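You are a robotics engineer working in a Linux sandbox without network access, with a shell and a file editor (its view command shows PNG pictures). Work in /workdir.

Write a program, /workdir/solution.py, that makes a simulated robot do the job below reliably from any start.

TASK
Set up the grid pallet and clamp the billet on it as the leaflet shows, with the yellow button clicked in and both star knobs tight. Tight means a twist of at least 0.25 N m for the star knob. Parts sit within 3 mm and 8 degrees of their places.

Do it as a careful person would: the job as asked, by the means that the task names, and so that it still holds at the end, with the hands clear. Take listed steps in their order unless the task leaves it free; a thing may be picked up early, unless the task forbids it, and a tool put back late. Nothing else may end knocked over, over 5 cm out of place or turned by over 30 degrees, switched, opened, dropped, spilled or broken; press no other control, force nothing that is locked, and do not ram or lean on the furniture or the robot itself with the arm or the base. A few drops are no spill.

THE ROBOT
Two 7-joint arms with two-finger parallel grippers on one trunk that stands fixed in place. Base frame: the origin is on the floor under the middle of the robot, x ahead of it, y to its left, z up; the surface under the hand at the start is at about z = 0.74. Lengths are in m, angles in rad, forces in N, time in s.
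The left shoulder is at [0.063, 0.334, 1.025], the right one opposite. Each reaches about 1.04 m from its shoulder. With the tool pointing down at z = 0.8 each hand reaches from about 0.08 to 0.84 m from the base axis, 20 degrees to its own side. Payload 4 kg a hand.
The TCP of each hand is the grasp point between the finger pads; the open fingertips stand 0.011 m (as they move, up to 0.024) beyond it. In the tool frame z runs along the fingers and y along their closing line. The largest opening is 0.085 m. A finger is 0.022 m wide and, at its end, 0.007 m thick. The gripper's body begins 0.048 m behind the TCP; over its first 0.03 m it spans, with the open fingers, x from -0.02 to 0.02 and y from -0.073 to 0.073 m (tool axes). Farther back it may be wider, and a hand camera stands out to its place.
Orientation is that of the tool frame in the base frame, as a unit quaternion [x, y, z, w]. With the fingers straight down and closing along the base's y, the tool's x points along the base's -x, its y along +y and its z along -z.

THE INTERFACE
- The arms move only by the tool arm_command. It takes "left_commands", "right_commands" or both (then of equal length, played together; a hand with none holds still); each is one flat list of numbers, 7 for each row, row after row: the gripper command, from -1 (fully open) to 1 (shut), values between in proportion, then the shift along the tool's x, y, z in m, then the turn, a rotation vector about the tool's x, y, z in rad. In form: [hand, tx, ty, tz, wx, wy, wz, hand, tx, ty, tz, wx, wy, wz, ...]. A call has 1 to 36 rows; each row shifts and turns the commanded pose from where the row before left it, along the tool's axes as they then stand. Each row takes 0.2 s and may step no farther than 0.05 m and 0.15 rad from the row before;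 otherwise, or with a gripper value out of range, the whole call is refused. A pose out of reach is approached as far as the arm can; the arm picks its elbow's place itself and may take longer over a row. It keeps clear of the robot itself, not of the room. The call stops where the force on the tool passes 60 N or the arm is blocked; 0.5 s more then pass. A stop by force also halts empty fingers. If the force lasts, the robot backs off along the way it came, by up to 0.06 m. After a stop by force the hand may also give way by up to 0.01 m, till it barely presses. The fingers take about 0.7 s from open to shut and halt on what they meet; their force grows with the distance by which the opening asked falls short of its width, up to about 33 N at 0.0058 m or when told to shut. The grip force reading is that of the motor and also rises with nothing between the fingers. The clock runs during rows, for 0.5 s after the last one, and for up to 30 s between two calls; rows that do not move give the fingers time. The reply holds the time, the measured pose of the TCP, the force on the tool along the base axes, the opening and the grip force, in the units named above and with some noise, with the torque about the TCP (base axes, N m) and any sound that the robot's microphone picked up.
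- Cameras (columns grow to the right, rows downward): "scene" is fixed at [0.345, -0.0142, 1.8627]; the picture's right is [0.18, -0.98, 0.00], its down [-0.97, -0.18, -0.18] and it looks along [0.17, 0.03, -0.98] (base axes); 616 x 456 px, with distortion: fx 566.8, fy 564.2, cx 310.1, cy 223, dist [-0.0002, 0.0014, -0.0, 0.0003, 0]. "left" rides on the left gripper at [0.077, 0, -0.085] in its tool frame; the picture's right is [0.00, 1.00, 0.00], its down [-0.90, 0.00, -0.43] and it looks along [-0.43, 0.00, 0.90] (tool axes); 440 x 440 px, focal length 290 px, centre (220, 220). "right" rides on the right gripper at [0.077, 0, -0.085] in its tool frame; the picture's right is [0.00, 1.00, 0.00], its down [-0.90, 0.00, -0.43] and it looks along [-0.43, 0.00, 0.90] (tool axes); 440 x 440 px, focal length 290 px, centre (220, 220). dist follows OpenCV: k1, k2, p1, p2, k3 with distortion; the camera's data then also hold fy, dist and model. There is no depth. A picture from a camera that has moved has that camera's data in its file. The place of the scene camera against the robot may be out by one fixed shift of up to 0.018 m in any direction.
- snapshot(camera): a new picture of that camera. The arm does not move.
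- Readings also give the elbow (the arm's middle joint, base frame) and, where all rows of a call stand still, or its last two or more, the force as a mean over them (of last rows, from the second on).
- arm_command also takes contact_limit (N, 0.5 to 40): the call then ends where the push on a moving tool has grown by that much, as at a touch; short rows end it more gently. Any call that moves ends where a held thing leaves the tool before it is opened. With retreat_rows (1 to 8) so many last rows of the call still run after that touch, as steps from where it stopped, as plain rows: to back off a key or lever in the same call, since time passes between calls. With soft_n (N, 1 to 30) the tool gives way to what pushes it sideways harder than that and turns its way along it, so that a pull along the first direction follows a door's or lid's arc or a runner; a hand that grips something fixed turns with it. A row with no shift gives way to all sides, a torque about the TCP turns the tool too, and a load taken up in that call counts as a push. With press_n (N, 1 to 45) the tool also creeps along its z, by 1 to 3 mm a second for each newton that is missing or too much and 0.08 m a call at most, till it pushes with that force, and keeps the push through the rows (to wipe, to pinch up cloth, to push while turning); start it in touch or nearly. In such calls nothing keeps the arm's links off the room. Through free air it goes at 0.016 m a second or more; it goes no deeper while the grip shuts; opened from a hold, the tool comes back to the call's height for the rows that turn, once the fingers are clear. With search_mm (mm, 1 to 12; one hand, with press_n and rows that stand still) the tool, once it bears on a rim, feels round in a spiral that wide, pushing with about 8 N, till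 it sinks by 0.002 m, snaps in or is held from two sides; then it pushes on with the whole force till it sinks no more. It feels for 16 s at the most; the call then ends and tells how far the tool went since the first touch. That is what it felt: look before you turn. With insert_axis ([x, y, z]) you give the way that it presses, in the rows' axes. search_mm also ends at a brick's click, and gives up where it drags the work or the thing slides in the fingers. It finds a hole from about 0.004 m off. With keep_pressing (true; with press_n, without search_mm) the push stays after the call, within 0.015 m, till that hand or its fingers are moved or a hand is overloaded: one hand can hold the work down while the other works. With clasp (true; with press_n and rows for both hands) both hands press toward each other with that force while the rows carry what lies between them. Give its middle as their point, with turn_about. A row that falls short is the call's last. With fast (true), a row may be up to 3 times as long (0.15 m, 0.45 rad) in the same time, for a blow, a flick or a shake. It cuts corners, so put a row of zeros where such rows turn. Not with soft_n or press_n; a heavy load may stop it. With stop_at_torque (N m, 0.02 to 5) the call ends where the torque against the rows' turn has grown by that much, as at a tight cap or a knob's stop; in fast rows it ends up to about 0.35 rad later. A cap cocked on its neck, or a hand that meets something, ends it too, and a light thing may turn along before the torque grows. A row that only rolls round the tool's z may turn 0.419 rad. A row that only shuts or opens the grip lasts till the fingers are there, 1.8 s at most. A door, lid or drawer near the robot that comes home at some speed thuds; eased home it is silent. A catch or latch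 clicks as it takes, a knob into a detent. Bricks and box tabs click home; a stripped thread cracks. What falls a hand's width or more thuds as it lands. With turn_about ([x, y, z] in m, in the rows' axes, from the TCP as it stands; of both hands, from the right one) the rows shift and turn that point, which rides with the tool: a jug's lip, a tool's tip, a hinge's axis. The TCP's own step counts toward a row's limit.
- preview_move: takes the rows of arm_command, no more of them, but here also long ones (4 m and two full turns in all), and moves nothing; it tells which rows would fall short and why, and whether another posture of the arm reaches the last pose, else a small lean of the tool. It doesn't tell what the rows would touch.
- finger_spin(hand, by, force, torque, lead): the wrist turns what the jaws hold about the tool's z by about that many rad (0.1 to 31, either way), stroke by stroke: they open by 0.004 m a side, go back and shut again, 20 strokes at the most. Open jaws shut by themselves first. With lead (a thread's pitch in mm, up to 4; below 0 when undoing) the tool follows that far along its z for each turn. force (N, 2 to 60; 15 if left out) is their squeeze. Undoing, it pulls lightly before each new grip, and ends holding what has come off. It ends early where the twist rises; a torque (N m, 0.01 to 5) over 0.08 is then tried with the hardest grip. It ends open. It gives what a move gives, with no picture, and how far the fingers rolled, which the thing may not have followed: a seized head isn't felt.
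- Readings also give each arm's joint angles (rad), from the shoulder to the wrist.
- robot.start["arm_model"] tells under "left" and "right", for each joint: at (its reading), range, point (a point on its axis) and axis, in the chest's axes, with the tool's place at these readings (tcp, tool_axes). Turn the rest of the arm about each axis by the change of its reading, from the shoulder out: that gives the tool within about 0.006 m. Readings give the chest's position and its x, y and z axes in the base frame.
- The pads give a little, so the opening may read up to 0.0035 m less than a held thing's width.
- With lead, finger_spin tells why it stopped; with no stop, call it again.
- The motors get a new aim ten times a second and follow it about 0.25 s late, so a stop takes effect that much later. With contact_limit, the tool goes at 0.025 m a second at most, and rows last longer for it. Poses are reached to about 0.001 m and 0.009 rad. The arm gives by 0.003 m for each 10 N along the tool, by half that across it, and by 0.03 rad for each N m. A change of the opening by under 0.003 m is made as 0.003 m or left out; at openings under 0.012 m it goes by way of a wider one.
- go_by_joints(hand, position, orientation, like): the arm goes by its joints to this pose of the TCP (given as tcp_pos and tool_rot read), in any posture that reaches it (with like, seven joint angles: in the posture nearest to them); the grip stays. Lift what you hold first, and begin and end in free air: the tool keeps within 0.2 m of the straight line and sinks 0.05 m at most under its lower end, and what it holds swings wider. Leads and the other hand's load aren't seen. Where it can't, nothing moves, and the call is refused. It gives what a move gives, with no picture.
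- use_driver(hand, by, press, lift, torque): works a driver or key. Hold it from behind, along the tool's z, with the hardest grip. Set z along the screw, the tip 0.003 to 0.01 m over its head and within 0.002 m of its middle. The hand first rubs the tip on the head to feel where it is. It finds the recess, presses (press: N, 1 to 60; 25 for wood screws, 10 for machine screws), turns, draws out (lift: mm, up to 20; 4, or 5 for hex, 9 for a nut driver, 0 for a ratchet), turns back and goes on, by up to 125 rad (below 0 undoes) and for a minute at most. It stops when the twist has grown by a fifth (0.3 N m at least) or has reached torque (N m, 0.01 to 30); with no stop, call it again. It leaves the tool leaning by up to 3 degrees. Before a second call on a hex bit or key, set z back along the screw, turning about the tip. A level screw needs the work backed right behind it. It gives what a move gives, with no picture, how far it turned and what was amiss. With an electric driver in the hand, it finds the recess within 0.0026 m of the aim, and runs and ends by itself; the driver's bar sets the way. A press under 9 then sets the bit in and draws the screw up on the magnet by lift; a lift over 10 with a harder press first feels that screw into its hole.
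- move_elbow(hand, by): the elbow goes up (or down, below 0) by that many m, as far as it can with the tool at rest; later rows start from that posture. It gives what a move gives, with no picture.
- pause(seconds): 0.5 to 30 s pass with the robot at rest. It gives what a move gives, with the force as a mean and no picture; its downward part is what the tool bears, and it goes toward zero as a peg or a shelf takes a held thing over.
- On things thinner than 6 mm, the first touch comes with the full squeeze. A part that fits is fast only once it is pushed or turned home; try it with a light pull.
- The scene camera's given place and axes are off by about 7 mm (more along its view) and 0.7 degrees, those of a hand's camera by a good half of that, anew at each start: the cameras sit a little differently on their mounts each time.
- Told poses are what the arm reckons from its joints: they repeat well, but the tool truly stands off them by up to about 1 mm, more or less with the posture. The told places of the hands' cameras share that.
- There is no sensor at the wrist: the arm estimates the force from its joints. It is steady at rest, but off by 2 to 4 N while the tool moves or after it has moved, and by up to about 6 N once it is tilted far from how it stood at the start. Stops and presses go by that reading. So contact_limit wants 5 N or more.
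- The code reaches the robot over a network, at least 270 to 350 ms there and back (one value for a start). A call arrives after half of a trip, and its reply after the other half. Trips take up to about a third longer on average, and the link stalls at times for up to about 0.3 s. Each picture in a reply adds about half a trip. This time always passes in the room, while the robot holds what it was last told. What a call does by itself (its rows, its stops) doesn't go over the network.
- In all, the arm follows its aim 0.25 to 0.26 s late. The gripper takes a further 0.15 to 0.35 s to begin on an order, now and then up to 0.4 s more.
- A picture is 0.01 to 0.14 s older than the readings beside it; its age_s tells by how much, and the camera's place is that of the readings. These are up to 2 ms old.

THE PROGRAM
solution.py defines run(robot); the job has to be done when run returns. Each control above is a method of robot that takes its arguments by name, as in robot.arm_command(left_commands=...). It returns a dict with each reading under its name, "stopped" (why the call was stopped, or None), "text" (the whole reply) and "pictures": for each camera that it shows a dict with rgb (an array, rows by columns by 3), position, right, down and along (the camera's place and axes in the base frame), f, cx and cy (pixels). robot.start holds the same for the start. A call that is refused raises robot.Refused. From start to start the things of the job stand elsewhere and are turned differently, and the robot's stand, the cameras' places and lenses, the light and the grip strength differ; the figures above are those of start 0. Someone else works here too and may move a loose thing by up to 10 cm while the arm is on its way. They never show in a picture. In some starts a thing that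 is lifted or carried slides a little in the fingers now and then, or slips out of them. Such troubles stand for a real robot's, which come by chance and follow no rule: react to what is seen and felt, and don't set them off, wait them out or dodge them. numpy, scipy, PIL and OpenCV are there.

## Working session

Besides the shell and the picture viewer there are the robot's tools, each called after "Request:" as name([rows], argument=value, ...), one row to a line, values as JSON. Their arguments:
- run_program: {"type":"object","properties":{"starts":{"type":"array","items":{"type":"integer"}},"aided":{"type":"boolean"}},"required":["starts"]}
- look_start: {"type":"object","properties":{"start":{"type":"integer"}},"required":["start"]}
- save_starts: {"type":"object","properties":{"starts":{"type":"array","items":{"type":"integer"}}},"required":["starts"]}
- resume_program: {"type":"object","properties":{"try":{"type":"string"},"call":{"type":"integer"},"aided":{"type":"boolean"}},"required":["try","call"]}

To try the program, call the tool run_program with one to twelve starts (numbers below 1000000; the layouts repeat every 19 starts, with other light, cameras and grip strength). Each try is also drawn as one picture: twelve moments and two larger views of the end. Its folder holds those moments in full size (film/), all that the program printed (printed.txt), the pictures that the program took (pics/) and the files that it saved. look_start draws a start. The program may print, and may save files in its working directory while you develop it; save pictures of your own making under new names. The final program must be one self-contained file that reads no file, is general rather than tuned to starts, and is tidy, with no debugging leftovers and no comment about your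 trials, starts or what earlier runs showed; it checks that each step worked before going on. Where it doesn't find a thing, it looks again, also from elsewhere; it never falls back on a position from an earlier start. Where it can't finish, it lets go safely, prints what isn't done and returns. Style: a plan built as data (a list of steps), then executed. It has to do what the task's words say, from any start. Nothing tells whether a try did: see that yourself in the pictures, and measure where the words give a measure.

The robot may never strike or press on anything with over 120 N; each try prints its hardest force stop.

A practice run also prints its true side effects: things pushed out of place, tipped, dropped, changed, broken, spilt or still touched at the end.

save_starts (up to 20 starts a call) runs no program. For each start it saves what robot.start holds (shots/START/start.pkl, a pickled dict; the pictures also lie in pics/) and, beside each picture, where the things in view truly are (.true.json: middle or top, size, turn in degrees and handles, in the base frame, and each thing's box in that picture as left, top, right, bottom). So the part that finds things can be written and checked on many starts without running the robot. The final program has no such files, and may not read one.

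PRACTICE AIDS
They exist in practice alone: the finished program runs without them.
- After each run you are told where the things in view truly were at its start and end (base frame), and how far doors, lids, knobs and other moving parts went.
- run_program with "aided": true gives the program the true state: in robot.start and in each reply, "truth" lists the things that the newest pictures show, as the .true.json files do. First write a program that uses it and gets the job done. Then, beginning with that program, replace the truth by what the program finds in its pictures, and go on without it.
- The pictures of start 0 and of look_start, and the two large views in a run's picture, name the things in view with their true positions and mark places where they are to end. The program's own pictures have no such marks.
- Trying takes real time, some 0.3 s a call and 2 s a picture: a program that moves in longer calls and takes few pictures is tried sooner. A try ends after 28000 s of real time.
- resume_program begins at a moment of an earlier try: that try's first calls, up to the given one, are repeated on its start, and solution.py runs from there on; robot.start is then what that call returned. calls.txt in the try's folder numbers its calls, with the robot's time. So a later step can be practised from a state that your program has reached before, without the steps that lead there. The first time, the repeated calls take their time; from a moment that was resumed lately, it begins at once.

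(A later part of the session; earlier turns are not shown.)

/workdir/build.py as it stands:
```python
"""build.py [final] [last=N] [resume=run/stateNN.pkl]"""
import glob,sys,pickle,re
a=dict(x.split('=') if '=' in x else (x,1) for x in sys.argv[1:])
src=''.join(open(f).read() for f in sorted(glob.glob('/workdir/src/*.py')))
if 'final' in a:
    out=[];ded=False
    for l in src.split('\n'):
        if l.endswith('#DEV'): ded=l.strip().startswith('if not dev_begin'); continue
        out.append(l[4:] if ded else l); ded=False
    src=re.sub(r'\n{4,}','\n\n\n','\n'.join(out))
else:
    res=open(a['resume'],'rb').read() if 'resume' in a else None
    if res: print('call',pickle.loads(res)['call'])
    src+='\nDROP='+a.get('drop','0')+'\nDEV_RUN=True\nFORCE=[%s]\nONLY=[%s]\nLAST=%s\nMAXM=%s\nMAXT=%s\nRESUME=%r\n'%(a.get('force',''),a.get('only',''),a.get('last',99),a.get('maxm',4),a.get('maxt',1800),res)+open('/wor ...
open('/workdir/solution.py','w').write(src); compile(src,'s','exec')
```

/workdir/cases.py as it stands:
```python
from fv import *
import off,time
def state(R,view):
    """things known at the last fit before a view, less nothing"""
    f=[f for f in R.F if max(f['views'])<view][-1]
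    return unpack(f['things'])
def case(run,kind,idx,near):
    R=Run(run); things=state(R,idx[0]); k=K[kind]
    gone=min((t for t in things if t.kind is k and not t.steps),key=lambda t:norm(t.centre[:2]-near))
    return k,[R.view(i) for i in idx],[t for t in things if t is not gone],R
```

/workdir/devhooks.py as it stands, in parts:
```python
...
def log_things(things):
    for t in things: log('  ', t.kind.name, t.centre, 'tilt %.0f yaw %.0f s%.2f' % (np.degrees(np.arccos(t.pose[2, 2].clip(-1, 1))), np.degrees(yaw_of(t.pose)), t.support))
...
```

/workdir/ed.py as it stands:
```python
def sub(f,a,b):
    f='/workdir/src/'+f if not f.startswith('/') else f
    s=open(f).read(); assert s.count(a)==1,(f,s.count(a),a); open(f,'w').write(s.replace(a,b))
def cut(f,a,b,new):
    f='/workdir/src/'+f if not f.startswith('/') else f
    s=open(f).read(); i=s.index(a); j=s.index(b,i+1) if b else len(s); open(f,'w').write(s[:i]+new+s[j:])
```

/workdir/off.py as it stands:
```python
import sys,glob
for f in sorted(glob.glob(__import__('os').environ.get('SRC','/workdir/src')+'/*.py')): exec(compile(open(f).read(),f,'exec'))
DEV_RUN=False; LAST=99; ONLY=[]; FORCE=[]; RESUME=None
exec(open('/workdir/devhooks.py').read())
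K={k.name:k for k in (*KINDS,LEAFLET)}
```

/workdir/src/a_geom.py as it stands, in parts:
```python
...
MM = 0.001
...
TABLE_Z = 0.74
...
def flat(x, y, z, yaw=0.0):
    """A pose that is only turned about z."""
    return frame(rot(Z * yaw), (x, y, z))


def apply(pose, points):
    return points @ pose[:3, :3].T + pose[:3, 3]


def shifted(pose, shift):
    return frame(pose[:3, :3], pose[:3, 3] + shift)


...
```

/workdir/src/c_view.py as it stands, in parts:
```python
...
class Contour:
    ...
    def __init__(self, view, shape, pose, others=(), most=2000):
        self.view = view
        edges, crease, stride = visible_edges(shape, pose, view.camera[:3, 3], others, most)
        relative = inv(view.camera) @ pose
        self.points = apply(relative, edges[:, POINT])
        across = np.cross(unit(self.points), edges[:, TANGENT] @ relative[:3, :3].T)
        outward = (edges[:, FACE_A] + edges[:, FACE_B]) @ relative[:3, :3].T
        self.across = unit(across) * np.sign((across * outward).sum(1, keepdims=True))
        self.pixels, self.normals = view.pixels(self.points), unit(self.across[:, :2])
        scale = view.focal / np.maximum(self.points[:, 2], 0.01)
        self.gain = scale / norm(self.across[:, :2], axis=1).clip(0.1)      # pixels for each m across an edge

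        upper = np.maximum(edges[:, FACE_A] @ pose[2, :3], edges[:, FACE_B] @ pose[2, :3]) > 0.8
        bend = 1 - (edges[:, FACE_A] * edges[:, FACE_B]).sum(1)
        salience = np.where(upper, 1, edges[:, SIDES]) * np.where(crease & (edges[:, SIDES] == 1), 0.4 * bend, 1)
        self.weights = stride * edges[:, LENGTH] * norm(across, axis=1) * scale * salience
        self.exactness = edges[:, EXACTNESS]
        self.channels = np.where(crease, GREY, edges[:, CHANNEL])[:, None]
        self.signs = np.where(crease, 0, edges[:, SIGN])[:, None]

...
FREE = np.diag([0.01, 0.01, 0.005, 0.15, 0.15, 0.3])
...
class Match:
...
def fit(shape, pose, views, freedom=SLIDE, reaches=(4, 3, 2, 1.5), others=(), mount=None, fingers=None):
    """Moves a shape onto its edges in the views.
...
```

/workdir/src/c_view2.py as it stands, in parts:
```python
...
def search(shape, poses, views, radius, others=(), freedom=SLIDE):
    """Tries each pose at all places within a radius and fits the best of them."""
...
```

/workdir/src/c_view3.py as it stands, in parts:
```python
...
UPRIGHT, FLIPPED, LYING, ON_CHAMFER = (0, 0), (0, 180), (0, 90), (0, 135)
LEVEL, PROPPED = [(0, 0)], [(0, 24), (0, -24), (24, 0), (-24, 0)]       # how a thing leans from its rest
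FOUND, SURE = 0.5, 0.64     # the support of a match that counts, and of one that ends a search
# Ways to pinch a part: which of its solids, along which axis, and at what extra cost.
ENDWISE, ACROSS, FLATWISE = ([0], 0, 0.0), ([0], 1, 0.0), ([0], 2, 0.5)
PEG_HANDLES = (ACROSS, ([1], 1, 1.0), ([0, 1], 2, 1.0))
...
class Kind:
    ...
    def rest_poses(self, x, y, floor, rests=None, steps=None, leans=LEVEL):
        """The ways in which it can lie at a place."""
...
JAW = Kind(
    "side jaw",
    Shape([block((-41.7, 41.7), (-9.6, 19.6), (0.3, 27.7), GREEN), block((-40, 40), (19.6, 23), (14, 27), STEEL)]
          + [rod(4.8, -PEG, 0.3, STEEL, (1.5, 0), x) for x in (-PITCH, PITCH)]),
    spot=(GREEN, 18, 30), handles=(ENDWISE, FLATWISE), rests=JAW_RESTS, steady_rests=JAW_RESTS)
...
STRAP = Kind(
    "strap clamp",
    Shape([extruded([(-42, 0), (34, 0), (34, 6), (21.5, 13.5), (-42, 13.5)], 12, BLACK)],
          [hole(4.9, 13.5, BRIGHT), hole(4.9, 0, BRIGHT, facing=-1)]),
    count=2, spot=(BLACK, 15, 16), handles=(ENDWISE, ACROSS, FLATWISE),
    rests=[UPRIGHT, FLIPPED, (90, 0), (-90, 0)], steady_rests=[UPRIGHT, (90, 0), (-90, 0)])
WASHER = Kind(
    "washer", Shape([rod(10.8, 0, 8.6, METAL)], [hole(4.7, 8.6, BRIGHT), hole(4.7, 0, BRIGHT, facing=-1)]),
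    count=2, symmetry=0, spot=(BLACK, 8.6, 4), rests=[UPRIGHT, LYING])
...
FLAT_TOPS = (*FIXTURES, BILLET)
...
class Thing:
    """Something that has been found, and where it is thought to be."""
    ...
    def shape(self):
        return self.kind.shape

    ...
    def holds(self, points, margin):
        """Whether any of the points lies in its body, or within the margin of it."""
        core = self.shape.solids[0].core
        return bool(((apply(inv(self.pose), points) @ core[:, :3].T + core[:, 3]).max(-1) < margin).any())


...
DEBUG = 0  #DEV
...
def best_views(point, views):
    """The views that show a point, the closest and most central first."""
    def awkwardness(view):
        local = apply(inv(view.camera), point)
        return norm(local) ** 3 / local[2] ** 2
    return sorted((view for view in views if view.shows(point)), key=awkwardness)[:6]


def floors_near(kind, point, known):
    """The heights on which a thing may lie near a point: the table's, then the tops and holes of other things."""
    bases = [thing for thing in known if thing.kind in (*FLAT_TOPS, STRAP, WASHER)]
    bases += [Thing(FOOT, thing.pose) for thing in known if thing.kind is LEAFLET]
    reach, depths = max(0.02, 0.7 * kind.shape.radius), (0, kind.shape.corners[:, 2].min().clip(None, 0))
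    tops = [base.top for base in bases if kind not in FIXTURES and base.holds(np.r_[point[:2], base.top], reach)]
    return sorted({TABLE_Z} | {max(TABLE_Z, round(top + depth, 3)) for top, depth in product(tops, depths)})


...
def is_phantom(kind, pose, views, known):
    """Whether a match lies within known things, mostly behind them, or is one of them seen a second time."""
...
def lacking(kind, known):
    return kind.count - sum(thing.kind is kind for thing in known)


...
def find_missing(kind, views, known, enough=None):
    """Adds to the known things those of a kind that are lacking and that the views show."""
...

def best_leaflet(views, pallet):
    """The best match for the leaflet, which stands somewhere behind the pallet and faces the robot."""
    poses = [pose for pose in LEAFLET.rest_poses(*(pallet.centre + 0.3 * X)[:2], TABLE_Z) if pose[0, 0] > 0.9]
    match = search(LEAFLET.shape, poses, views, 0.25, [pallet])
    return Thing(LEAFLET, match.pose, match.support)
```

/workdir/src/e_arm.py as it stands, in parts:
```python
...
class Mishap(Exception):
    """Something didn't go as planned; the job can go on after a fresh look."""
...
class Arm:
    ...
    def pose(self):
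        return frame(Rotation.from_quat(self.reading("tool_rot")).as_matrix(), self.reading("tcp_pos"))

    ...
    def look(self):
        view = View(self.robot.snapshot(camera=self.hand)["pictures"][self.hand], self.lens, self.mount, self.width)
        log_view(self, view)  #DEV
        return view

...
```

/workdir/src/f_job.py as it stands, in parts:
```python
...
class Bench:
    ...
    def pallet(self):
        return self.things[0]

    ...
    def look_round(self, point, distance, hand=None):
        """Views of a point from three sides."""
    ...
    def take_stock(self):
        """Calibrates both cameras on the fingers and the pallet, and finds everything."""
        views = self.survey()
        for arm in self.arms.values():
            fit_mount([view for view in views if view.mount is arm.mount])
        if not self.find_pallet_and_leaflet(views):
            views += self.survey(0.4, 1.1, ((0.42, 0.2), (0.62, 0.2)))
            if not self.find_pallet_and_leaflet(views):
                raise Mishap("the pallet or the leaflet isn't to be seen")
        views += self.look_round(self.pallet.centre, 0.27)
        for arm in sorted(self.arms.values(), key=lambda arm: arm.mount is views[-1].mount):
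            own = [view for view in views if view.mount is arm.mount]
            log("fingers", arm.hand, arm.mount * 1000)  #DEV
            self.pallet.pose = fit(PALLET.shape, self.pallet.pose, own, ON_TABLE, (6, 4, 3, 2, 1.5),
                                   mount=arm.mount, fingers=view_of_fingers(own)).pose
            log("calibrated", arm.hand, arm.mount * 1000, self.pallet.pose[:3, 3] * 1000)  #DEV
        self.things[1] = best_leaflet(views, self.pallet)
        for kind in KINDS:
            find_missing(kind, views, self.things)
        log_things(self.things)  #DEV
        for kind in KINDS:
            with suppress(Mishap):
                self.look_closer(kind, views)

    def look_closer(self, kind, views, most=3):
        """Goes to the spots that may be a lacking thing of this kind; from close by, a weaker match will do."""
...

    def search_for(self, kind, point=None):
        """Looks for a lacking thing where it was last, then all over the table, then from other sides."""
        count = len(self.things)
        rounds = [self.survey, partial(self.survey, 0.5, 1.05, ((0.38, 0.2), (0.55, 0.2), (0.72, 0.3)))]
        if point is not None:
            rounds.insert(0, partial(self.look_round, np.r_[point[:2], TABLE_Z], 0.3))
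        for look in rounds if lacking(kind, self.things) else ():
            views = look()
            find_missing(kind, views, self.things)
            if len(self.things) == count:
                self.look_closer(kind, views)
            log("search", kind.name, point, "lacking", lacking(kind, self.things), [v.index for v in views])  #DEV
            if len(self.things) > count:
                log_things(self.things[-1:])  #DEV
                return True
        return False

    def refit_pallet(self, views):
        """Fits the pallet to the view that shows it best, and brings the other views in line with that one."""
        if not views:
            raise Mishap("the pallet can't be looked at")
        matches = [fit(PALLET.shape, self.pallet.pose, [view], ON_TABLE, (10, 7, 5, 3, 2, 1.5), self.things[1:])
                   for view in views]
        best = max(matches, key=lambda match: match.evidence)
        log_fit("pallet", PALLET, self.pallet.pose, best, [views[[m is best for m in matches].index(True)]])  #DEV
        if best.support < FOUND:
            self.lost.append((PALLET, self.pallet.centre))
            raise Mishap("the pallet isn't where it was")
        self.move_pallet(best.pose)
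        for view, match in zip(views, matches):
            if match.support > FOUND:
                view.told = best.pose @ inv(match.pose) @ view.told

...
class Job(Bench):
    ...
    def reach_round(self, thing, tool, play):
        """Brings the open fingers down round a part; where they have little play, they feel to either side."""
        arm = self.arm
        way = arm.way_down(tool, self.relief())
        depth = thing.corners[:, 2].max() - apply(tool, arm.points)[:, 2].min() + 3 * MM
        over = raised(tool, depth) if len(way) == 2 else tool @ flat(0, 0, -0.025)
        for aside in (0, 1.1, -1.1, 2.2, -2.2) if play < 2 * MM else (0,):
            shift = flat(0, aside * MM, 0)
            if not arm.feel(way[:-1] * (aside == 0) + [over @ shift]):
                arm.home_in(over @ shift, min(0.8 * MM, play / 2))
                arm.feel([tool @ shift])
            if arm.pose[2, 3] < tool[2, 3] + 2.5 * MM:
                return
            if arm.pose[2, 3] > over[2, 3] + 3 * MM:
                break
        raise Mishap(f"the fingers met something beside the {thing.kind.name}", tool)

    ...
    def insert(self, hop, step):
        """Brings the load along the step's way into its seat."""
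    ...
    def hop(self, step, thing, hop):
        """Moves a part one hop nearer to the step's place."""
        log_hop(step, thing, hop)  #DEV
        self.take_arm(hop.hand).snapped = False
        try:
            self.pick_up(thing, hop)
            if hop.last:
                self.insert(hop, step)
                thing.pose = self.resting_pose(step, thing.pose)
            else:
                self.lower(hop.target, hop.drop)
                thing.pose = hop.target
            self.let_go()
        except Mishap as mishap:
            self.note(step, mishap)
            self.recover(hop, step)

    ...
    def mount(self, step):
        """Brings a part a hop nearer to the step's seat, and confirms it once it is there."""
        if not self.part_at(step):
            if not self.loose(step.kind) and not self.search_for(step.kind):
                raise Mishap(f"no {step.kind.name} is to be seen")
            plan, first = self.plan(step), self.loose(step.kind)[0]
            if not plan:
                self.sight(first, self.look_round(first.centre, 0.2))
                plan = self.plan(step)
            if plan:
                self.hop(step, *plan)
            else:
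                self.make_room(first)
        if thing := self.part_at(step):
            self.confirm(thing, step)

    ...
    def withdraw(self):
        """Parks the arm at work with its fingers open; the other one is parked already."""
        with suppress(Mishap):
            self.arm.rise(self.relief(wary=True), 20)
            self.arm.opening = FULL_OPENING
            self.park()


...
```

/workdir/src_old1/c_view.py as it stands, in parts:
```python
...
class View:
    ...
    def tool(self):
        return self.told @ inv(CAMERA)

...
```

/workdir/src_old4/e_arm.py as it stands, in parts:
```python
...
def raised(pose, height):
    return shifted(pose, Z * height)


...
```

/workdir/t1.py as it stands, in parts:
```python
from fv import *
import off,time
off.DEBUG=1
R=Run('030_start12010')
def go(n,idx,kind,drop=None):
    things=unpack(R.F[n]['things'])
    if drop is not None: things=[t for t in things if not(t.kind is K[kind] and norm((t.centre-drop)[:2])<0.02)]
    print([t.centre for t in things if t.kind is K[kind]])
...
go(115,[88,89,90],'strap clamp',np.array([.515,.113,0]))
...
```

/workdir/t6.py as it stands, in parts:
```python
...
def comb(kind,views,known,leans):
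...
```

View /workdir/v/c1.png

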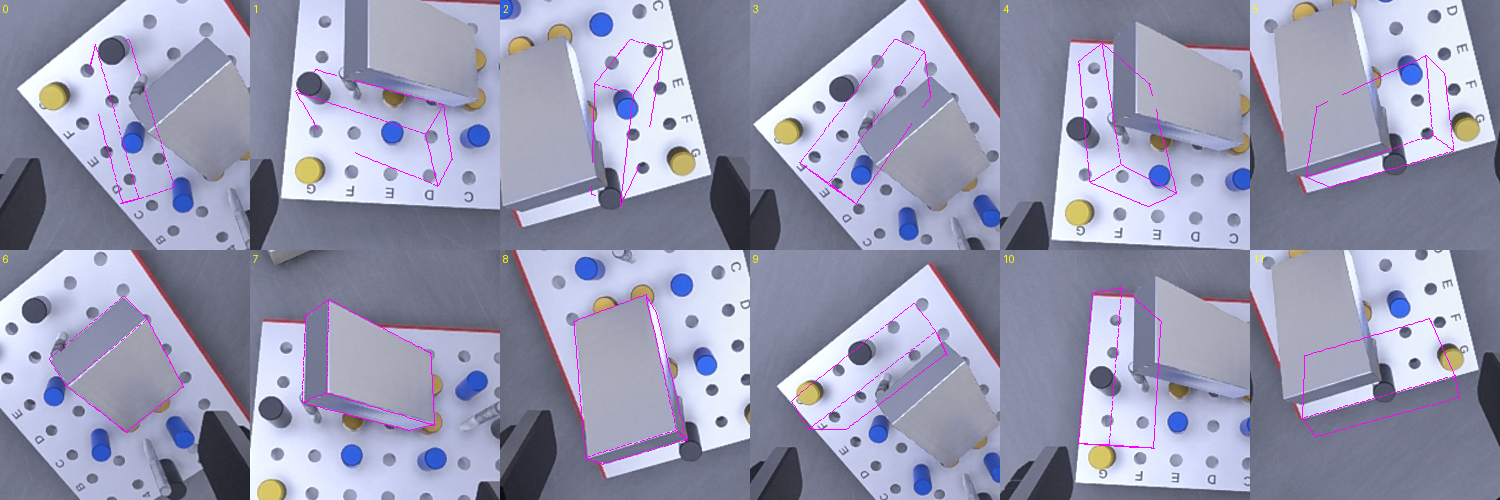

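```bash
cd /workdir; grep -c "is to be seen" runs/0[23]*/printed.txt | grep -v ':0'; grep -n -A8 "class Mishap" src/*.py; sed -n 1,40p src/a_geom.py; cat devhooks.py | grep -n -i -B2 -A22 "DROP" | sed -n 1,70p
```

```text
runs/020_start3/printed.txt:2
runs/029_start61/printed.txt:2
runs/031_start203/printed.txt:6
runs/032_start206/printed.txt:5
runs/032_start208/printed.txt:6
runs/032_start209/printed.txt:5
runs/032_start211/printed.txt:5
src/e_arm.py:12:class Mishap(Exception):
src/e_arm.py-13-    """Something didn't go as planned; the job can go on after a fresh look."""
src/e_arm.py-14-
src/e_arm.py-15-    def __init__(self, what, tool=None):
src/e_arm.py-16-        super().__init__(what)
src/e_arm.py-17-        self.tool = tool        # the pose of the tool that is to blame, if any
src/e_arm.py-18-
src/e_arm.py-19-
src/e_arm.py-20-def aimed(point, yaw, tilt, distance):
"""Sets up the grid pallet and clamps the billet on it, as the leaflet shows.

The hand cameras find the parts by fitting their shapes to the pictures. Each
step of PLAN is then done by one or more pick-and-place hops, which are checked
for reach and clearance beforehand and by a look afterwards.
"""
import re
from collections import Counter
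from contextlib import suppress
from dataclasses import dataclass
from functools import cache, cached_property, partial
from itertools import product
from typing import NamedTuple

import cv2
import numpy as np
from numpy.linalg import inv, norm
from scipy.spatial import ConvexHull
from scipy.spatial.transform import Rotation

MM = 0.001
X, Y, Z = np.eye(3)
HANDS = ("left", "right")
TABLE_Z = 0.74


# ---------------------------------------------------------------- geometry

def unit(v):
    return v / np.maximum(norm(v, axis=-1, keepdims=True), 1e-12)


def wrap(angle):
    return (angle + np.pi) % (2 * np.pi) - np.pi


def rot(vector):
    return Rotation.from_rotvec(vector).as_matrix()


83-Job.plan = plan_forced
84-
85:# ---- practice only: open the fingers on the way, to rehearse finding dropped parts
86:if globals().get('DROP'):
87-    CHANCE = {'rest pad': .12, 'stop pin': .2, 'heel post': .3, 'button': .3, 'billet': .7, 'side jaw': .6, 'strap clamp': .55, 'washer': .4, 'star knob': .5}
88:    RNG = []; DROPPED = set(); ARMED = []
89-    _insert, _follow = Job.insert, Arm.follow
90:    def insert_dropping(job, hop, step):
91:        if not RNG: RNG.append(np.random.default_rng(int(abs(job.pallet.pose[:2, 3]).sum() * 1e7) + DROP))
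92:        ARMED[:] = [1] if step not in DROPPED and RNG[0].random() < CHANCE[step.kind.name] else []
93:        DROPPED.add(step)
94-        return _insert(job, hop, step)
95:    def follow_dropping(arm, poses, *a, **k):
96-        if not ARMED: return _follow(arm, poses, *a, **k)
97-        ARMED.clear()
98-        d = np.array([norm((p - poses[-1])[:2, 3]) for p in poses]); want = RNG[0].uniform(0.015, max(0.03, min(d[0], 0.2)))
99-        n = int(np.argmax(d < want)); share = (d[n - 1] - want) / max(d[n - 1] - d[n], 1e-6) if n else 0
100-        _follow(arm, [*poses[:n], between(poses[max(n - 1, 0)], poses[n], float(np.clip(share, 0, 1)))])
101:        log('DROP', arm.load.kind.name, arm.load.centre, '%.0f mm from the seat' % (want * 1000))
102-        load, arm.load = arm.load, None
103-        arm.set_opening(min(FULL_OPENING, arm.width + 0.012)); arm.send([arm.aim] * 3); arm.load = load; arm.set_opening(0)
104-        raise Mishap('it stayed in the fingers')
105:    Job.insert, Arm.follow = insert_dropping, follow_dropping
106-    _look = Arm.look
107-    def look_truth(arm):
108-        r = arm.robot.snapshot(camera=arm.hand)
109-        view = View(r['pictures'][arm.hand], arm.lens, arm.mount, arm.width); log_view(arm, view)
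110-        VIEWS[-1]['truth'] = r.get('truth')
111-        return view
112-    Arm.look = look_truth
```

```bash
cd /workdir; cat runs/020_start3/printed.txt | cut -c1-160 | head -20; echo; cat runs/029_start61/printed.txt | cut -c1-160| head; grep -n -E "^(search|closer|DROP|STEP.*try|MISHAP)" runs/029_start61/log.txt | head -60 | cut -c1-150 | tail -32
```

```text
mount the rest pad on E2: no rest pad is to be seen
mount the rest pad on E2: no rest pad is to be seen
mount the rest pad on E2: no way to bring a rest pad there
mount the rest pad on E2: no way to bring a rest pad there
mount the rest pad on E2: no way to bring a rest pad there
not done: mount the rest pad on E2
not done: mount the stop pin on B2
not done: mount the stop pin on C4
not done: mount the stop pin on E4
not done: mount the heel post on A3
not done: mount the heel post on G3
not done: mount the button on G5
not done: click the button on G5
not done: inspect the pallet on the table
not done: mount the billet on the pads
not done: mount the side jaw on C1 and E1
not done: mount the strap clamp on B3
not done: mount the strap clamp on F3
not done: mount the washer on B3
not done: mount the washer on F3

mount the rest pad on C2: the rest pad slipped out of the fingers
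mount the rest pad on C2: the rest pad slipped out of the fingers
mount the rest pad on C2: the rest pad isn't where it was
mount the rest pad on E2: no rest pad is to be seen
mount the rest pad on E2: no rest pad is to be seen
mount the side jaw on C1 and E1: the side jaw lies otherwise than it seemed
141:MISHAP the rest pad slipped out of the fingers
159:closer rest pad [0.59  0.13  0.755] lacking 1 [30, 31, 32]
170:closer rest pad [ 0.586 -0.15   0.755] lacking 1 [33, 34, 35]
171:search rest pad [0.577 0.13  0.781] lacking 1 [27, 28, 29]
210:closer rest pad [0.59  0.13  0.755] lacking 1 [48, 49, 50]
211:search rest pad [0.577 0.13  0.781] lacking 1 [36, 37, 38, 39, 40, 41, 42, 43, 44, 45, 46, 47]
264:closer rest pad [0.59  0.13  0.755] lacking 1 [69, 70, 71]
265:search rest pad [0.577 0.13  0.781] lacking 1 [51, 52, 53, 54, 55, 56, 57, 58, 59, 60, 61, 62, 63, 64, 65, 66, 67, 68]
283:MISHAP the rest pad slipped out of the fingers
305:MISHAP the rest pad isn't where it was
313:search rest pad [ 0.7   -0.236  0.765] lacking 1 [81, 82, 83]
376:closer rest pad [0.59  0.13  0.755] lacking 1 [101, 102, 103]
377:search rest pad None lacking 1 [89, 90, 91, 92, 93, 94, 95, 96, 97, 98, 99, 100]
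430:closer rest pad [0.59  0.13  0.755] lacking 1 [122, 123, 124]
431:search rest pad None lacking 1 [104, 105, 106, 107, 108, 109, 110, 111, 112, 113, 114, 115, 116, 117, 118, 119, 120, 121]
432:MISHAP no rest pad is to be seen
468:closer rest pad [0.59  0.13  0.755] lacking 1 [137, 138, 139]
469:search rest pad None lacking 1 [125, 126, 127, 128, 129, 130, 131, 132, 133, 134, 135, 136]
522:closer rest pad [0.59  0.13  0.755] lacking 1 [158, 159, 160]
523:search rest pad None lacking 1 [140, 141, 142, 143, 144, 145, 146, 147, 148, 149, 150, 151, 152, 153, 154, 155, 156, 157]
524:MISHAP no rest pad is to be seen
565:closer rest pad [0.59  0.13  0.755] lacking 1 [173, 174, 175]
566:search rest pad None lacking 1 [161, 162, 163, 164, 165, 166, 167, 168, 169, 170, 171, 172]
610:search rest pad None lacking 0 [176, 177, 178, 179, 180, 181, 182, 183, 184, 185, 186, 187, 188, 189, 190, 191, 192, 193]
952:MISHAP the side jaw lies otherwise than it seemed
```

```bash
cd /workdir; export OMP_NUM_THREADS=1 OPENBLAS_NUM_THREADS=1; cat > /tmp/p2.py <<'E'
from ed import *
sub('c_view3.py','''LEVEL, PROPPED = [(0, 0)], [(0, 24), (0, -24), (24, 0), (-24, 0)]       # how a thing leans from its rest
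''','''LEVEL, PROPPED = [(0, 0)], [(0, 24), (0, -24), (24, 0), (-24, 0)]       # how a thing leans from its rest
ASKEW = list(product((0, 24, -24, 48, -48), repeat=2))
''')
sub('c_view3.py','''def best_leaflet(''','''def comb(kind, middle, extent, leans, views, known):
    """The best match in a patch, on or against whatever stands there; for a thing that shows as no spot."""
    spacing, best = max(0.03, kind.shape.radius), Match(middle, 0.0, 0.0)
    for x, y in product(*(np.arange(-count, count + 1) * spacing for count in np.round(np.divide(extent, spacing)))):
        point = apply(middle, np.array([x, y, 0]))
        near = best_views(point, views)
        tops = {round(base.top, 3) for base in known if base.holds(np.r_[point[:2], base.top - MM], 0.6 * spacing)}
        for floor in {TABLE_Z, *tops} if len(near) > 1 else ():
            poses = kind.rest_poses(*point[:2], floor, leans=leans)
            match = search(kind.shape, poses, near, 0.75 * spacing, known, FREE)
            if DEBUG and match.support > 0.45: print('  comb',floor,apply(match.pose,kind.shape.centre),match.pose[2,:3].round(2),round(match.support,2),round(match.evidence),is_phantom(kind, match.pose, near, known))  #DEV
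            if match.support > best.support and not is_phantom(kind, match.pose, near, known):
                best = match
    return Thing(kind, best.pose, best.support)


def best_leaflet(''')
cut('f_job.py','''    def search_for(self''','''    def refit_pallet(''','''    def look_over(self, kind, look):
        """Looks for a lacking thing in new views, then closer; tells whether one was found."""
        count, views = len(self.things), look()
        find_missing(kind, views, self.things)
        if len(self.things) == count:
            self.look_closer(kind, views)
        log("search", kind.name, "lacking", lacking(kind, self.things), [v.index for v in views])  #DEV
        log_things(self.things[count:])  #DEV
        return len(self.things) > count

    def comb_through(self, kind, middle, extent, leans):
        """Looks at a patch from three sides and tries all places in it; tells whether the thing was found."""
        views = self.look_round(middle[:3, 3], 0.27)
        thing = comb(kind, middle, extent, leans, views, self.things)
        log("combed", kind.name, middle[:3, 3], [v.index for v in views])  #DEV
        log_things([thing])  #DEV
        self.things += [thing] * (thing.support > COMBED)
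        return thing in self.things

    def search_for(self, kind, point=None):
        """Looks for a lacking thing where it was last, all over the table, among the mounted parts, and once more."""
        from_aside = partial(self.survey, 0.5, 1.05, ((0.38, 0.2), (0.55, 0.2), (0.72, 0.3)))
        rounds = [(self.look_over, self.survey), (self.comb_through, self.pallet.pose, (0.12, 0.09), LEVEL),
                  (self.look_over, from_aside)]
        if point is not None:
            rounds.insert(0, (self.look_over, partial(self.look_round, np.r_[point[:2], TABLE_Z], 0.3)))
            rounds.insert(3, (self.comb_through, flat(*point[:2], TABLE_Z + 0.02), (0.025, 0.025), ASKEW))
        return lacking(kind, self.things) and any(attempt(kind, *details) for attempt, *details in rounds)

''')
sub('c_view3.py','''FOUND, SURE = 0.5, 0.64     # the support of a match that counts, and of one that ends a search
''','''FOUND, SURE = 0.5, 0.64     # the support of a match that counts, and of one that ends a search
COMBED = 0.55               # the support that counts where very many poses have been tried
''')
sub('e_arm.py','''def aimed(''','''class DeadEnd(Exception):
    """Something that trying again won't mend."""


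def aimed(''')
sub('f_job.py','''                raise Mishap("the pallet or the leaflet isn't to be seen")''','''                raise DeadEnd("the pallet or the leaflet isn't to be seen")''')
sub('f_job.py','''not self.search_for(step.kind):
                raise Mishap(f"no''','''not any(self.search_for(step.kind) for _ in range(3)):
                raise DeadEnd(f"no''')
sub('f_job.py','''    except Mishap as mishap:
        print(mishap)
    job.withdraw()''','''    except (Mishap, DeadEnd) as trouble:
        print(trouble)
    job.withdraw()''')
sub('f_job.py','''        over = raised(tool, depth) if len(way) == 2 else tool @ flat(0, 0, -0.025)
''','''        along_pads = Z - tool[:3, 1] * tool[2, 1]
        over = shifted(tool, depth * along_pads / along_pads[2]) if len(way) == 2 else tool @ flat(0, 0, -0.025)
''')
E
python3 /tmp/p2.py; cat > t8.py <<'E'
from cases import *
off.DEBUG=1
C=[('032_start205','billet',[88,89,90],(.519,-.106)),('032_start206','washer',[153,154,155],(.537,-.171)),('032_start209','washer',[136,137,138],(.523,.029)),('032_start212','billet',[96,97,98],(.472,-.053)),('032_start211','washer',[152,153,154],(.612,-.045)),('029_start61','rest pad',[27,28,29],(.577,.13))]
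for run,kind,idx,near in C[int(sys.argv[1])::2]:
    k,V,T,R=case(run,kind,idx,near); print(run)
    for a in ((T[0].pose,(0.12,0.09),LEVEL),(flat(*near,0.76),(.025,.025),ASKEW)):
        t=time.time(); log_things([comb(k,*a,V,T)]); print('%.0fs'%(time.time()-t),flush=True)
E
python3 t8.py 0 > /tmp/o0 2>&1 & python3 t8.py 1 > /tmp/o1 2>&1; wait; cat /tmp/o0 /tmp/o1
```

```text
032_start205
  comb 0.74 [ 0.609 -0.076  0.753] [ 0.01 -0.02  1.  ] 0.57 55 True
  comb 0.74 [ 0.609 -0.076  0.753] [ 0.   -0.02  1.  ] 0.58 55 True
   billet [ 0.617 -0.22   0.787] tilt 84 yaw -173 s0.38
27s
  comb 0.74 [ 0.503 -0.107  0.763] [-0.   -0.46  0.89] 0.85 235 False
   billet [ 0.503 -0.107  0.763] tilt 28 yaw 56 s0.85
18s
032_start209
  comb 0.801 [0.587 0.073 0.813] [-1.    0.   -0.03] 0.46 1 True
  comb 0.823 [0.587 0.067 0.819] [0.06 0.03 1.  ] 0.82 67 True
  comb 0.814 [0.586 0.068 0.819] [0.02 0.05 1.  ] 0.81 40 True
  comb 0.792 [0.523 0.03  0.796] [0.01 0.01 1.  ] 0.89 82 False
  comb 0.8 [0.583 0.043 0.8  ] [0.   0.03 1.  ] 0.65 6 True
  comb 0.792 [0.523 0.03  0.796] [0.01 0.01 1.  ] 0.89 81 False
  comb 0.792 [0.523 0.03  0.796] [0.02 0.   1.  ] 0.89 82 False
  comb 0.8 [0.524 0.03  0.797] [ 0.05 -0.02  1.  ] 0.87 77 False
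  comb 0.765 [ 0.498 -0.005  0.777] [-1.    0.   -0.03] 0.45 0 True
  comb 0.765 [ 0.551 -0.089  0.769] [0.01 0.   1.  ] 0.45 0 True
  comb 0.765 [ 0.606 -0.094  0.763] [ 0.04 -0.08  1.  ] 0.68 17 True
  comb 0.765 [ 0.551 -0.089  0.769] [0.01 0.   1.  ] 0.48 1 True
   washer [0.523 0.03  0.796] tilt 1 yaw 1 s0.89
22s
  comb 0.777 [ 0.521 -0.012  0.785] [ 0.42 -0.37  0.83] 0.58 8 True
  comb 0.792 [0.523 0.03  0.796] [0.01 0.01 1.  ] 0.89 81 False
  comb 0.8 [0.524 0.03  0.797] [ 0.02 -0.    1.  ] 0.89 81 False
  comb 0.765 [0.518 0.056 0.777] [-0.36 -0.35  0.86] 0.59 7 True
  comb 0.765 [0.555 0.072 0.773] [-0.53 -0.03  0.85] 0.51 4 True
  comb 0.777 [0.556 0.073 0.787] [-0.51  0.05  0.86] 0.54 7 True
   washer [0.523 0.03  0.796] tilt 1 yaw 0 s0.89
51s
032_start211
  comb 0.765 [0.572 0.015 0.766] [-0.04 -0.01  1.  ] 0.56 3 True
  comb 0.765 [ 0.541 -0.014  0.769] [-0.01 -0.    1.  ] 0.61 7 True
  comb 0.823 [ 0.573 -0.013  0.821] [-0.05  0.02  1.  ] 0.73 53 True
  comb 0.814 [ 0.573 -0.013  0.82 ] [ 0.01 -0.    1.  ] 0.85 76 True
  comb 0.8 [ 0.569 -0.037  0.803] [-0.04  0.04  1.  ] 0.64 10 True
  comb 0.765 [ 0.628 -0.051  0.77 ] [0.02 0.03 1.  ] 0.68 39 False
  comb 0.765 [ 0.628 -0.052  0.769] [0.   0.01 1.  ] 0.69 41 False
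  comb 0.8 [ 0.574 -0.109  0.8  ] [ 0.02 -0.08  1.  ] 0.54 6 True
  comb 0.765 [ 0.626 -0.166  0.763] [ 0.01 -0.09  1.  ] 0.69 16 True
   washer [ 0.628 -0.052  0.769] tilt 0 yaw 2 s0.69
22s
  comb 0.795 [ 0.579 -0.048  0.801] [-0.68  0.02  0.73] 0.49 2 True
  comb 0.823 [ 0.573 -0.013  0.82 ] [-0.01  0.01  1.  ] 0.83 73 True
  comb 0.814 [ 0.573 -0.013  0.82 ] [ 0.01 -0.    1.  ] 0.85 76 True
  comb 0.765 [ 0.628 -0.053  0.774] [-0.59  0.03 -0.81] 0.6 25 False
  comb 0.795 [ 0.598 -0.048  0.803] [-0.61  0.37 -0.7 ] 0.46 0 False
  comb 0.765 [ 0.628 -0.053  0.774] [-0.59  0.02  0.81] 0.61 27 False
   washer [ 0.628 -0.053  0.774] tilt 36 yaw 119 s0.61
38s
032_start206
  comb 0.74 [ 0.628 -0.03   0.744] [0.   0.01 1.  ] 0.51 1 True
  comb 0.8 [ 0.546 -0.069  0.813] [-1.    0.    0.01] 0.46 0 True
  comb 0.74 [ 0.628 -0.03   0.745] [0.   0.01 1.  ] 0.51 1 True
  comb 0.813 [ 0.547 -0.075  0.819] [0.01 0.02 1.  ] 0.82 64 True
  comb 0.823 [ 0.548 -0.078  0.823] [0.01 0.01 1.  ] 0.49 8 True
  comb 0.8 [ 0.537 -0.144  0.804] [ 0.   -0.02  1.  ] 0.62 34 False
  comb 0.8 [ 0.537 -0.144  0.804] [ 0.01 -0.02  1.  ] 0.63 34 False
  comb 0.765 [ 0.572 -0.165  0.772] [-0.01  0.    1.  ] 0.52 3 True
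  comb 0.765 [ 0.604 -0.226  0.764] [ 0.12 -0.03  0.99] 0.69 23 True
  comb 0.74 [ 0.619 -0.239  0.747] [ 0.02 -0.01  1.  ] 0.49 1 True
  comb 0.74 [ 0.618 -0.24   0.746] [ 0.01 -0.01  1.  ] 0.52 2 True
   washer [ 0.537 -0.144  0.804] tilt 1 yaw -1 s0.63
22s
  comb 0.765 [ 0.483 -0.168  0.776] [-0.91 -0.02  0.42] 0.46 0 True
  comb 0.776 [ 0.507 -0.165  0.788] [-0.82  0.39  0.42] 0.47 1 True
  comb 0.792 [ 0.49  -0.181  0.804] [-0.39  0.68 -0.62] 0.48 2 False
  comb 0.8 [ 0.49  -0.181  0.805] [-0.67 -0.38 -0.63] 0.47 2 False
  comb 0.776 [ 0.507 -0.163  0.788] [-0.82  0.39  0.42] 0.47 1 True
  comb 0.765 [ 0.515 -0.175  0.774] [-0.42  0.01  0.91] 0.48 1 True
  comb 0.777 [ 0.515 -0.175  0.787] [-0.38  0.38  0.84] 0.51 3 True
  comb 0.776 [ 0.515 -0.175  0.785] [-0.38  0.37  0.84] 0.5 2 True
  comb 0.8 [ 0.537 -0.146  0.809] [-0.59  0.35  0.73] 0.51 5 False
   washer [ 0.537 -0.146  0.809] tilt 43 yaw 147 s0.51
55s
032_start212
  comb 0.74 [ 0.661 -0.102  0.758] [0.17 0.98 0.09] 0.49 9 False
  comb 0.764 [ 0.658 -0.108  0.792] [0.06 1.   0.03] 0.53 6 False
  comb 0.764 [ 0.639 -0.112  0.8  ] [0.12 0.99 0.08] 0.5 7 False
  comb 0.799 [ 0.621 -0.119  0.826] [0.   1.   0.04] 0.52 11 False
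  comb 0.74 [ 0.556 -0.134  0.753] [-0.01  0.06  1.  ] 0.55 33 True
  comb 0.74 [ 0.586 -0.081  0.753] [0.06 0.09 0.99] 0.59 40 True
  comb 0.74 [ 0.556 -0.133  0.753] [-0.01  0.07  1.  ] 0.52 28 True
  comb 0.74 [ 0.556 -0.133  0.754] [-0.01  0.08  1.  ] 0.51 27 True
  comb 0.74 [0.472 0.01  0.752] [ 0.02 -0.01  1.  ] 0.47 8 True
  comb 0.74 [ 0.42  -0.084  0.752] [ 0.   -0.01  1.  ] 0.5 23 True
   billet [ 0.658 -0.108  0.792] tilt 88 yaw 73 s0.53
41s
   billet [ 0.493 -0.035  0.803] tilt 25 yaw 151 s0.36
89s
029_start61
   rest pad [ 0.702 -0.095  0.774] tilt 90 yaw -59 s0.20
0s
  comb 0.74 [0.585 0.133 0.748] [-0.93  0.36 -0.01] 0.47 3 False
  comb 0.74 [0.584 0.131 0.747] [-0.75 -0.67  0.  ] 0.47 3 False
  comb 0.74 [0.629 0.157 0.749] [-0.24 -0.29  0.93] 0.46 1 True
   rest pad [0.584 0.131 0.747] tilt 90 yaw -105 s0.47
54s
```

```bash
cd /workdir; export OMP_NUM_THREADS=1 OPENBLAS_NUM_THREADS=1; cat > /tmp/p3.py <<'E'
from ed import *
sub('c_view.py','''@ pose[2, :3]) > 0.8''','''@ pose[2, :3]) > 0.71''')
sub('c_view3.py','COMBED = 0.55 ','COMBED = 0.58 ')
sub('c_view3.py','''if thing.kind in (*FLAT_TOPS, STRAP, WASHER)]''','''if thing.kind in (*FLAT_TOPS, JAW, STRAP, WASHER)]''')
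E
python3 /tmp/p3.py; cat > t9.py <<'E'
from cases import *
off.DEBUG=1
k,V,T,R=case('032_start212','billet',[96,97,98],(.472,-.053))
near=[(.472,-.053),(.485,-.06)][int(sys.argv[1])]
t=time.time(); log_things([comb(k,flat(*near,0.76),(.025,.025),ASKEW,V,T)]); print('%.0fs'%(time.time()-t),flush=True)
E
python3 t9.py 0 > /tmp/o0 2>&1 & python3 t9.py 1 > /tmp/o1 2>&1; wait; cat /tmp/o0 /tmp/o1
```

```text
  comb 0.764 [ 0.497 -0.037  0.81 ] [0.67 0.08 0.74] 0.54 51 False
   billet [ 0.497 -0.037  0.81 ] tilt 43 yaw 151 s0.54
73s
  comb 0.764 [ 0.497 -0.037  0.81 ] [0.67 0.09 0.74] 0.69 130 False
   billet [ 0.497 -0.037  0.81 ] tilt 43 yaw 150 s0.69
75s
```

```bash
cd /workdir; export OMP_NUM_THREADS=1 OPENBLAS_NUM_THREADS=1; cat > /tmp/p4.py <<'E'
from ed import *
sub('c_view3.py','''            match = search(kind.shape, poses, near, 0.75 * spacing, known, FREE)
''','''            rough = search(kind.shape, poses, near, 0.75 * spacing, known, FREE)
            match = fit(kind.shape, rough.pose, near, FREE, others=known)
''')
E
python3 /tmp/p4.py; python3 t9.py 0 > /tmp/o0 2>&1 & python3 t1.py > /tmp/o1 2>&1; wait; cat /tmp/o0; grep -E "^   [a-z]|s$" /tmp/o1; python3 build.py drop=2 maxm=14 maxt=9000; python3 lint.py; cat st.py
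```

```text
  comb 0.764 [ 0.497 -0.037  0.81 ] [0.67 0.1  0.74] 0.73 150 False
   billet [ 0.497 -0.037  0.81 ] tilt 43 yaw 149 s0.73
81s
   strap clamp [0.513 0.06  0.764] tilt 154 yaw -74 s0.69
7.9s
41.8s
   strap clamp [0.513 0.061 0.763] tilt 154 yaw -75 s0.60
39.7s
3.3s
unused top {'os', 'run'}
unused member Paint sides
unused member Job click
unused member Job tighten
unused member Job inspect
stored only set()
from fv import *
import off,time
from collections import Counter
names=[os.path.basename(d) for d in sorted(glob.glob('runs/02[0-5]_*'))]
if len(sys.argv)>2: names=sys.argv[2:]
for name in names[int(sys.argv[1])::2]:
    R=Run(name); 
    n=27 if name=='024_start27' else 15
    views=[R.view(i) for i in range(n)]
    T=time.time()
    known=[]; find_missing(PALLET,views,known); known.append(best_leaflet(views,known[0]))
    for k in KINDS: find_missing(k,views,known)
    lay=int(name.split('start')[1])%19
    out=['%s:%d'%(k.name,lacking(k,known)) for k in KINDS if lacking(k,known)]
    diff=[]
    if os.path.exists(R.dir+'/state00.pkl'):
        old=unpack(pickle.load(open(R.dir+'/state00.pkl','rb'))['things'])
        for t in known:
            if not any(o.kind is t.kind and norm(o.centre-t.centre)<0.008 for o in old): diff.append('%s%s s%.2f'%(t.kind.name,t.centre,t.support))
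    print(name,'L%d'%lay,'pallet %.2f leaflet %.2f'%(known[0].support,known[1].support),'lack',out,'new',diff,'%.0fs'%(time.time()-T),flush=True)
```

```bash
cd /workdir; export OMP_NUM_THREADS=1 OPENBLAS_NUM_THREADS=1; ls /tmp/st* 2>/dev/null; (nohup nice python3 st.py 0 > /tmp/stA.txt 2>&1 &) ; (nohup nice python3 st.py 1 > /tmp/stB.txt 2>&1 &); sleep 1
```

```text
(no output)
```

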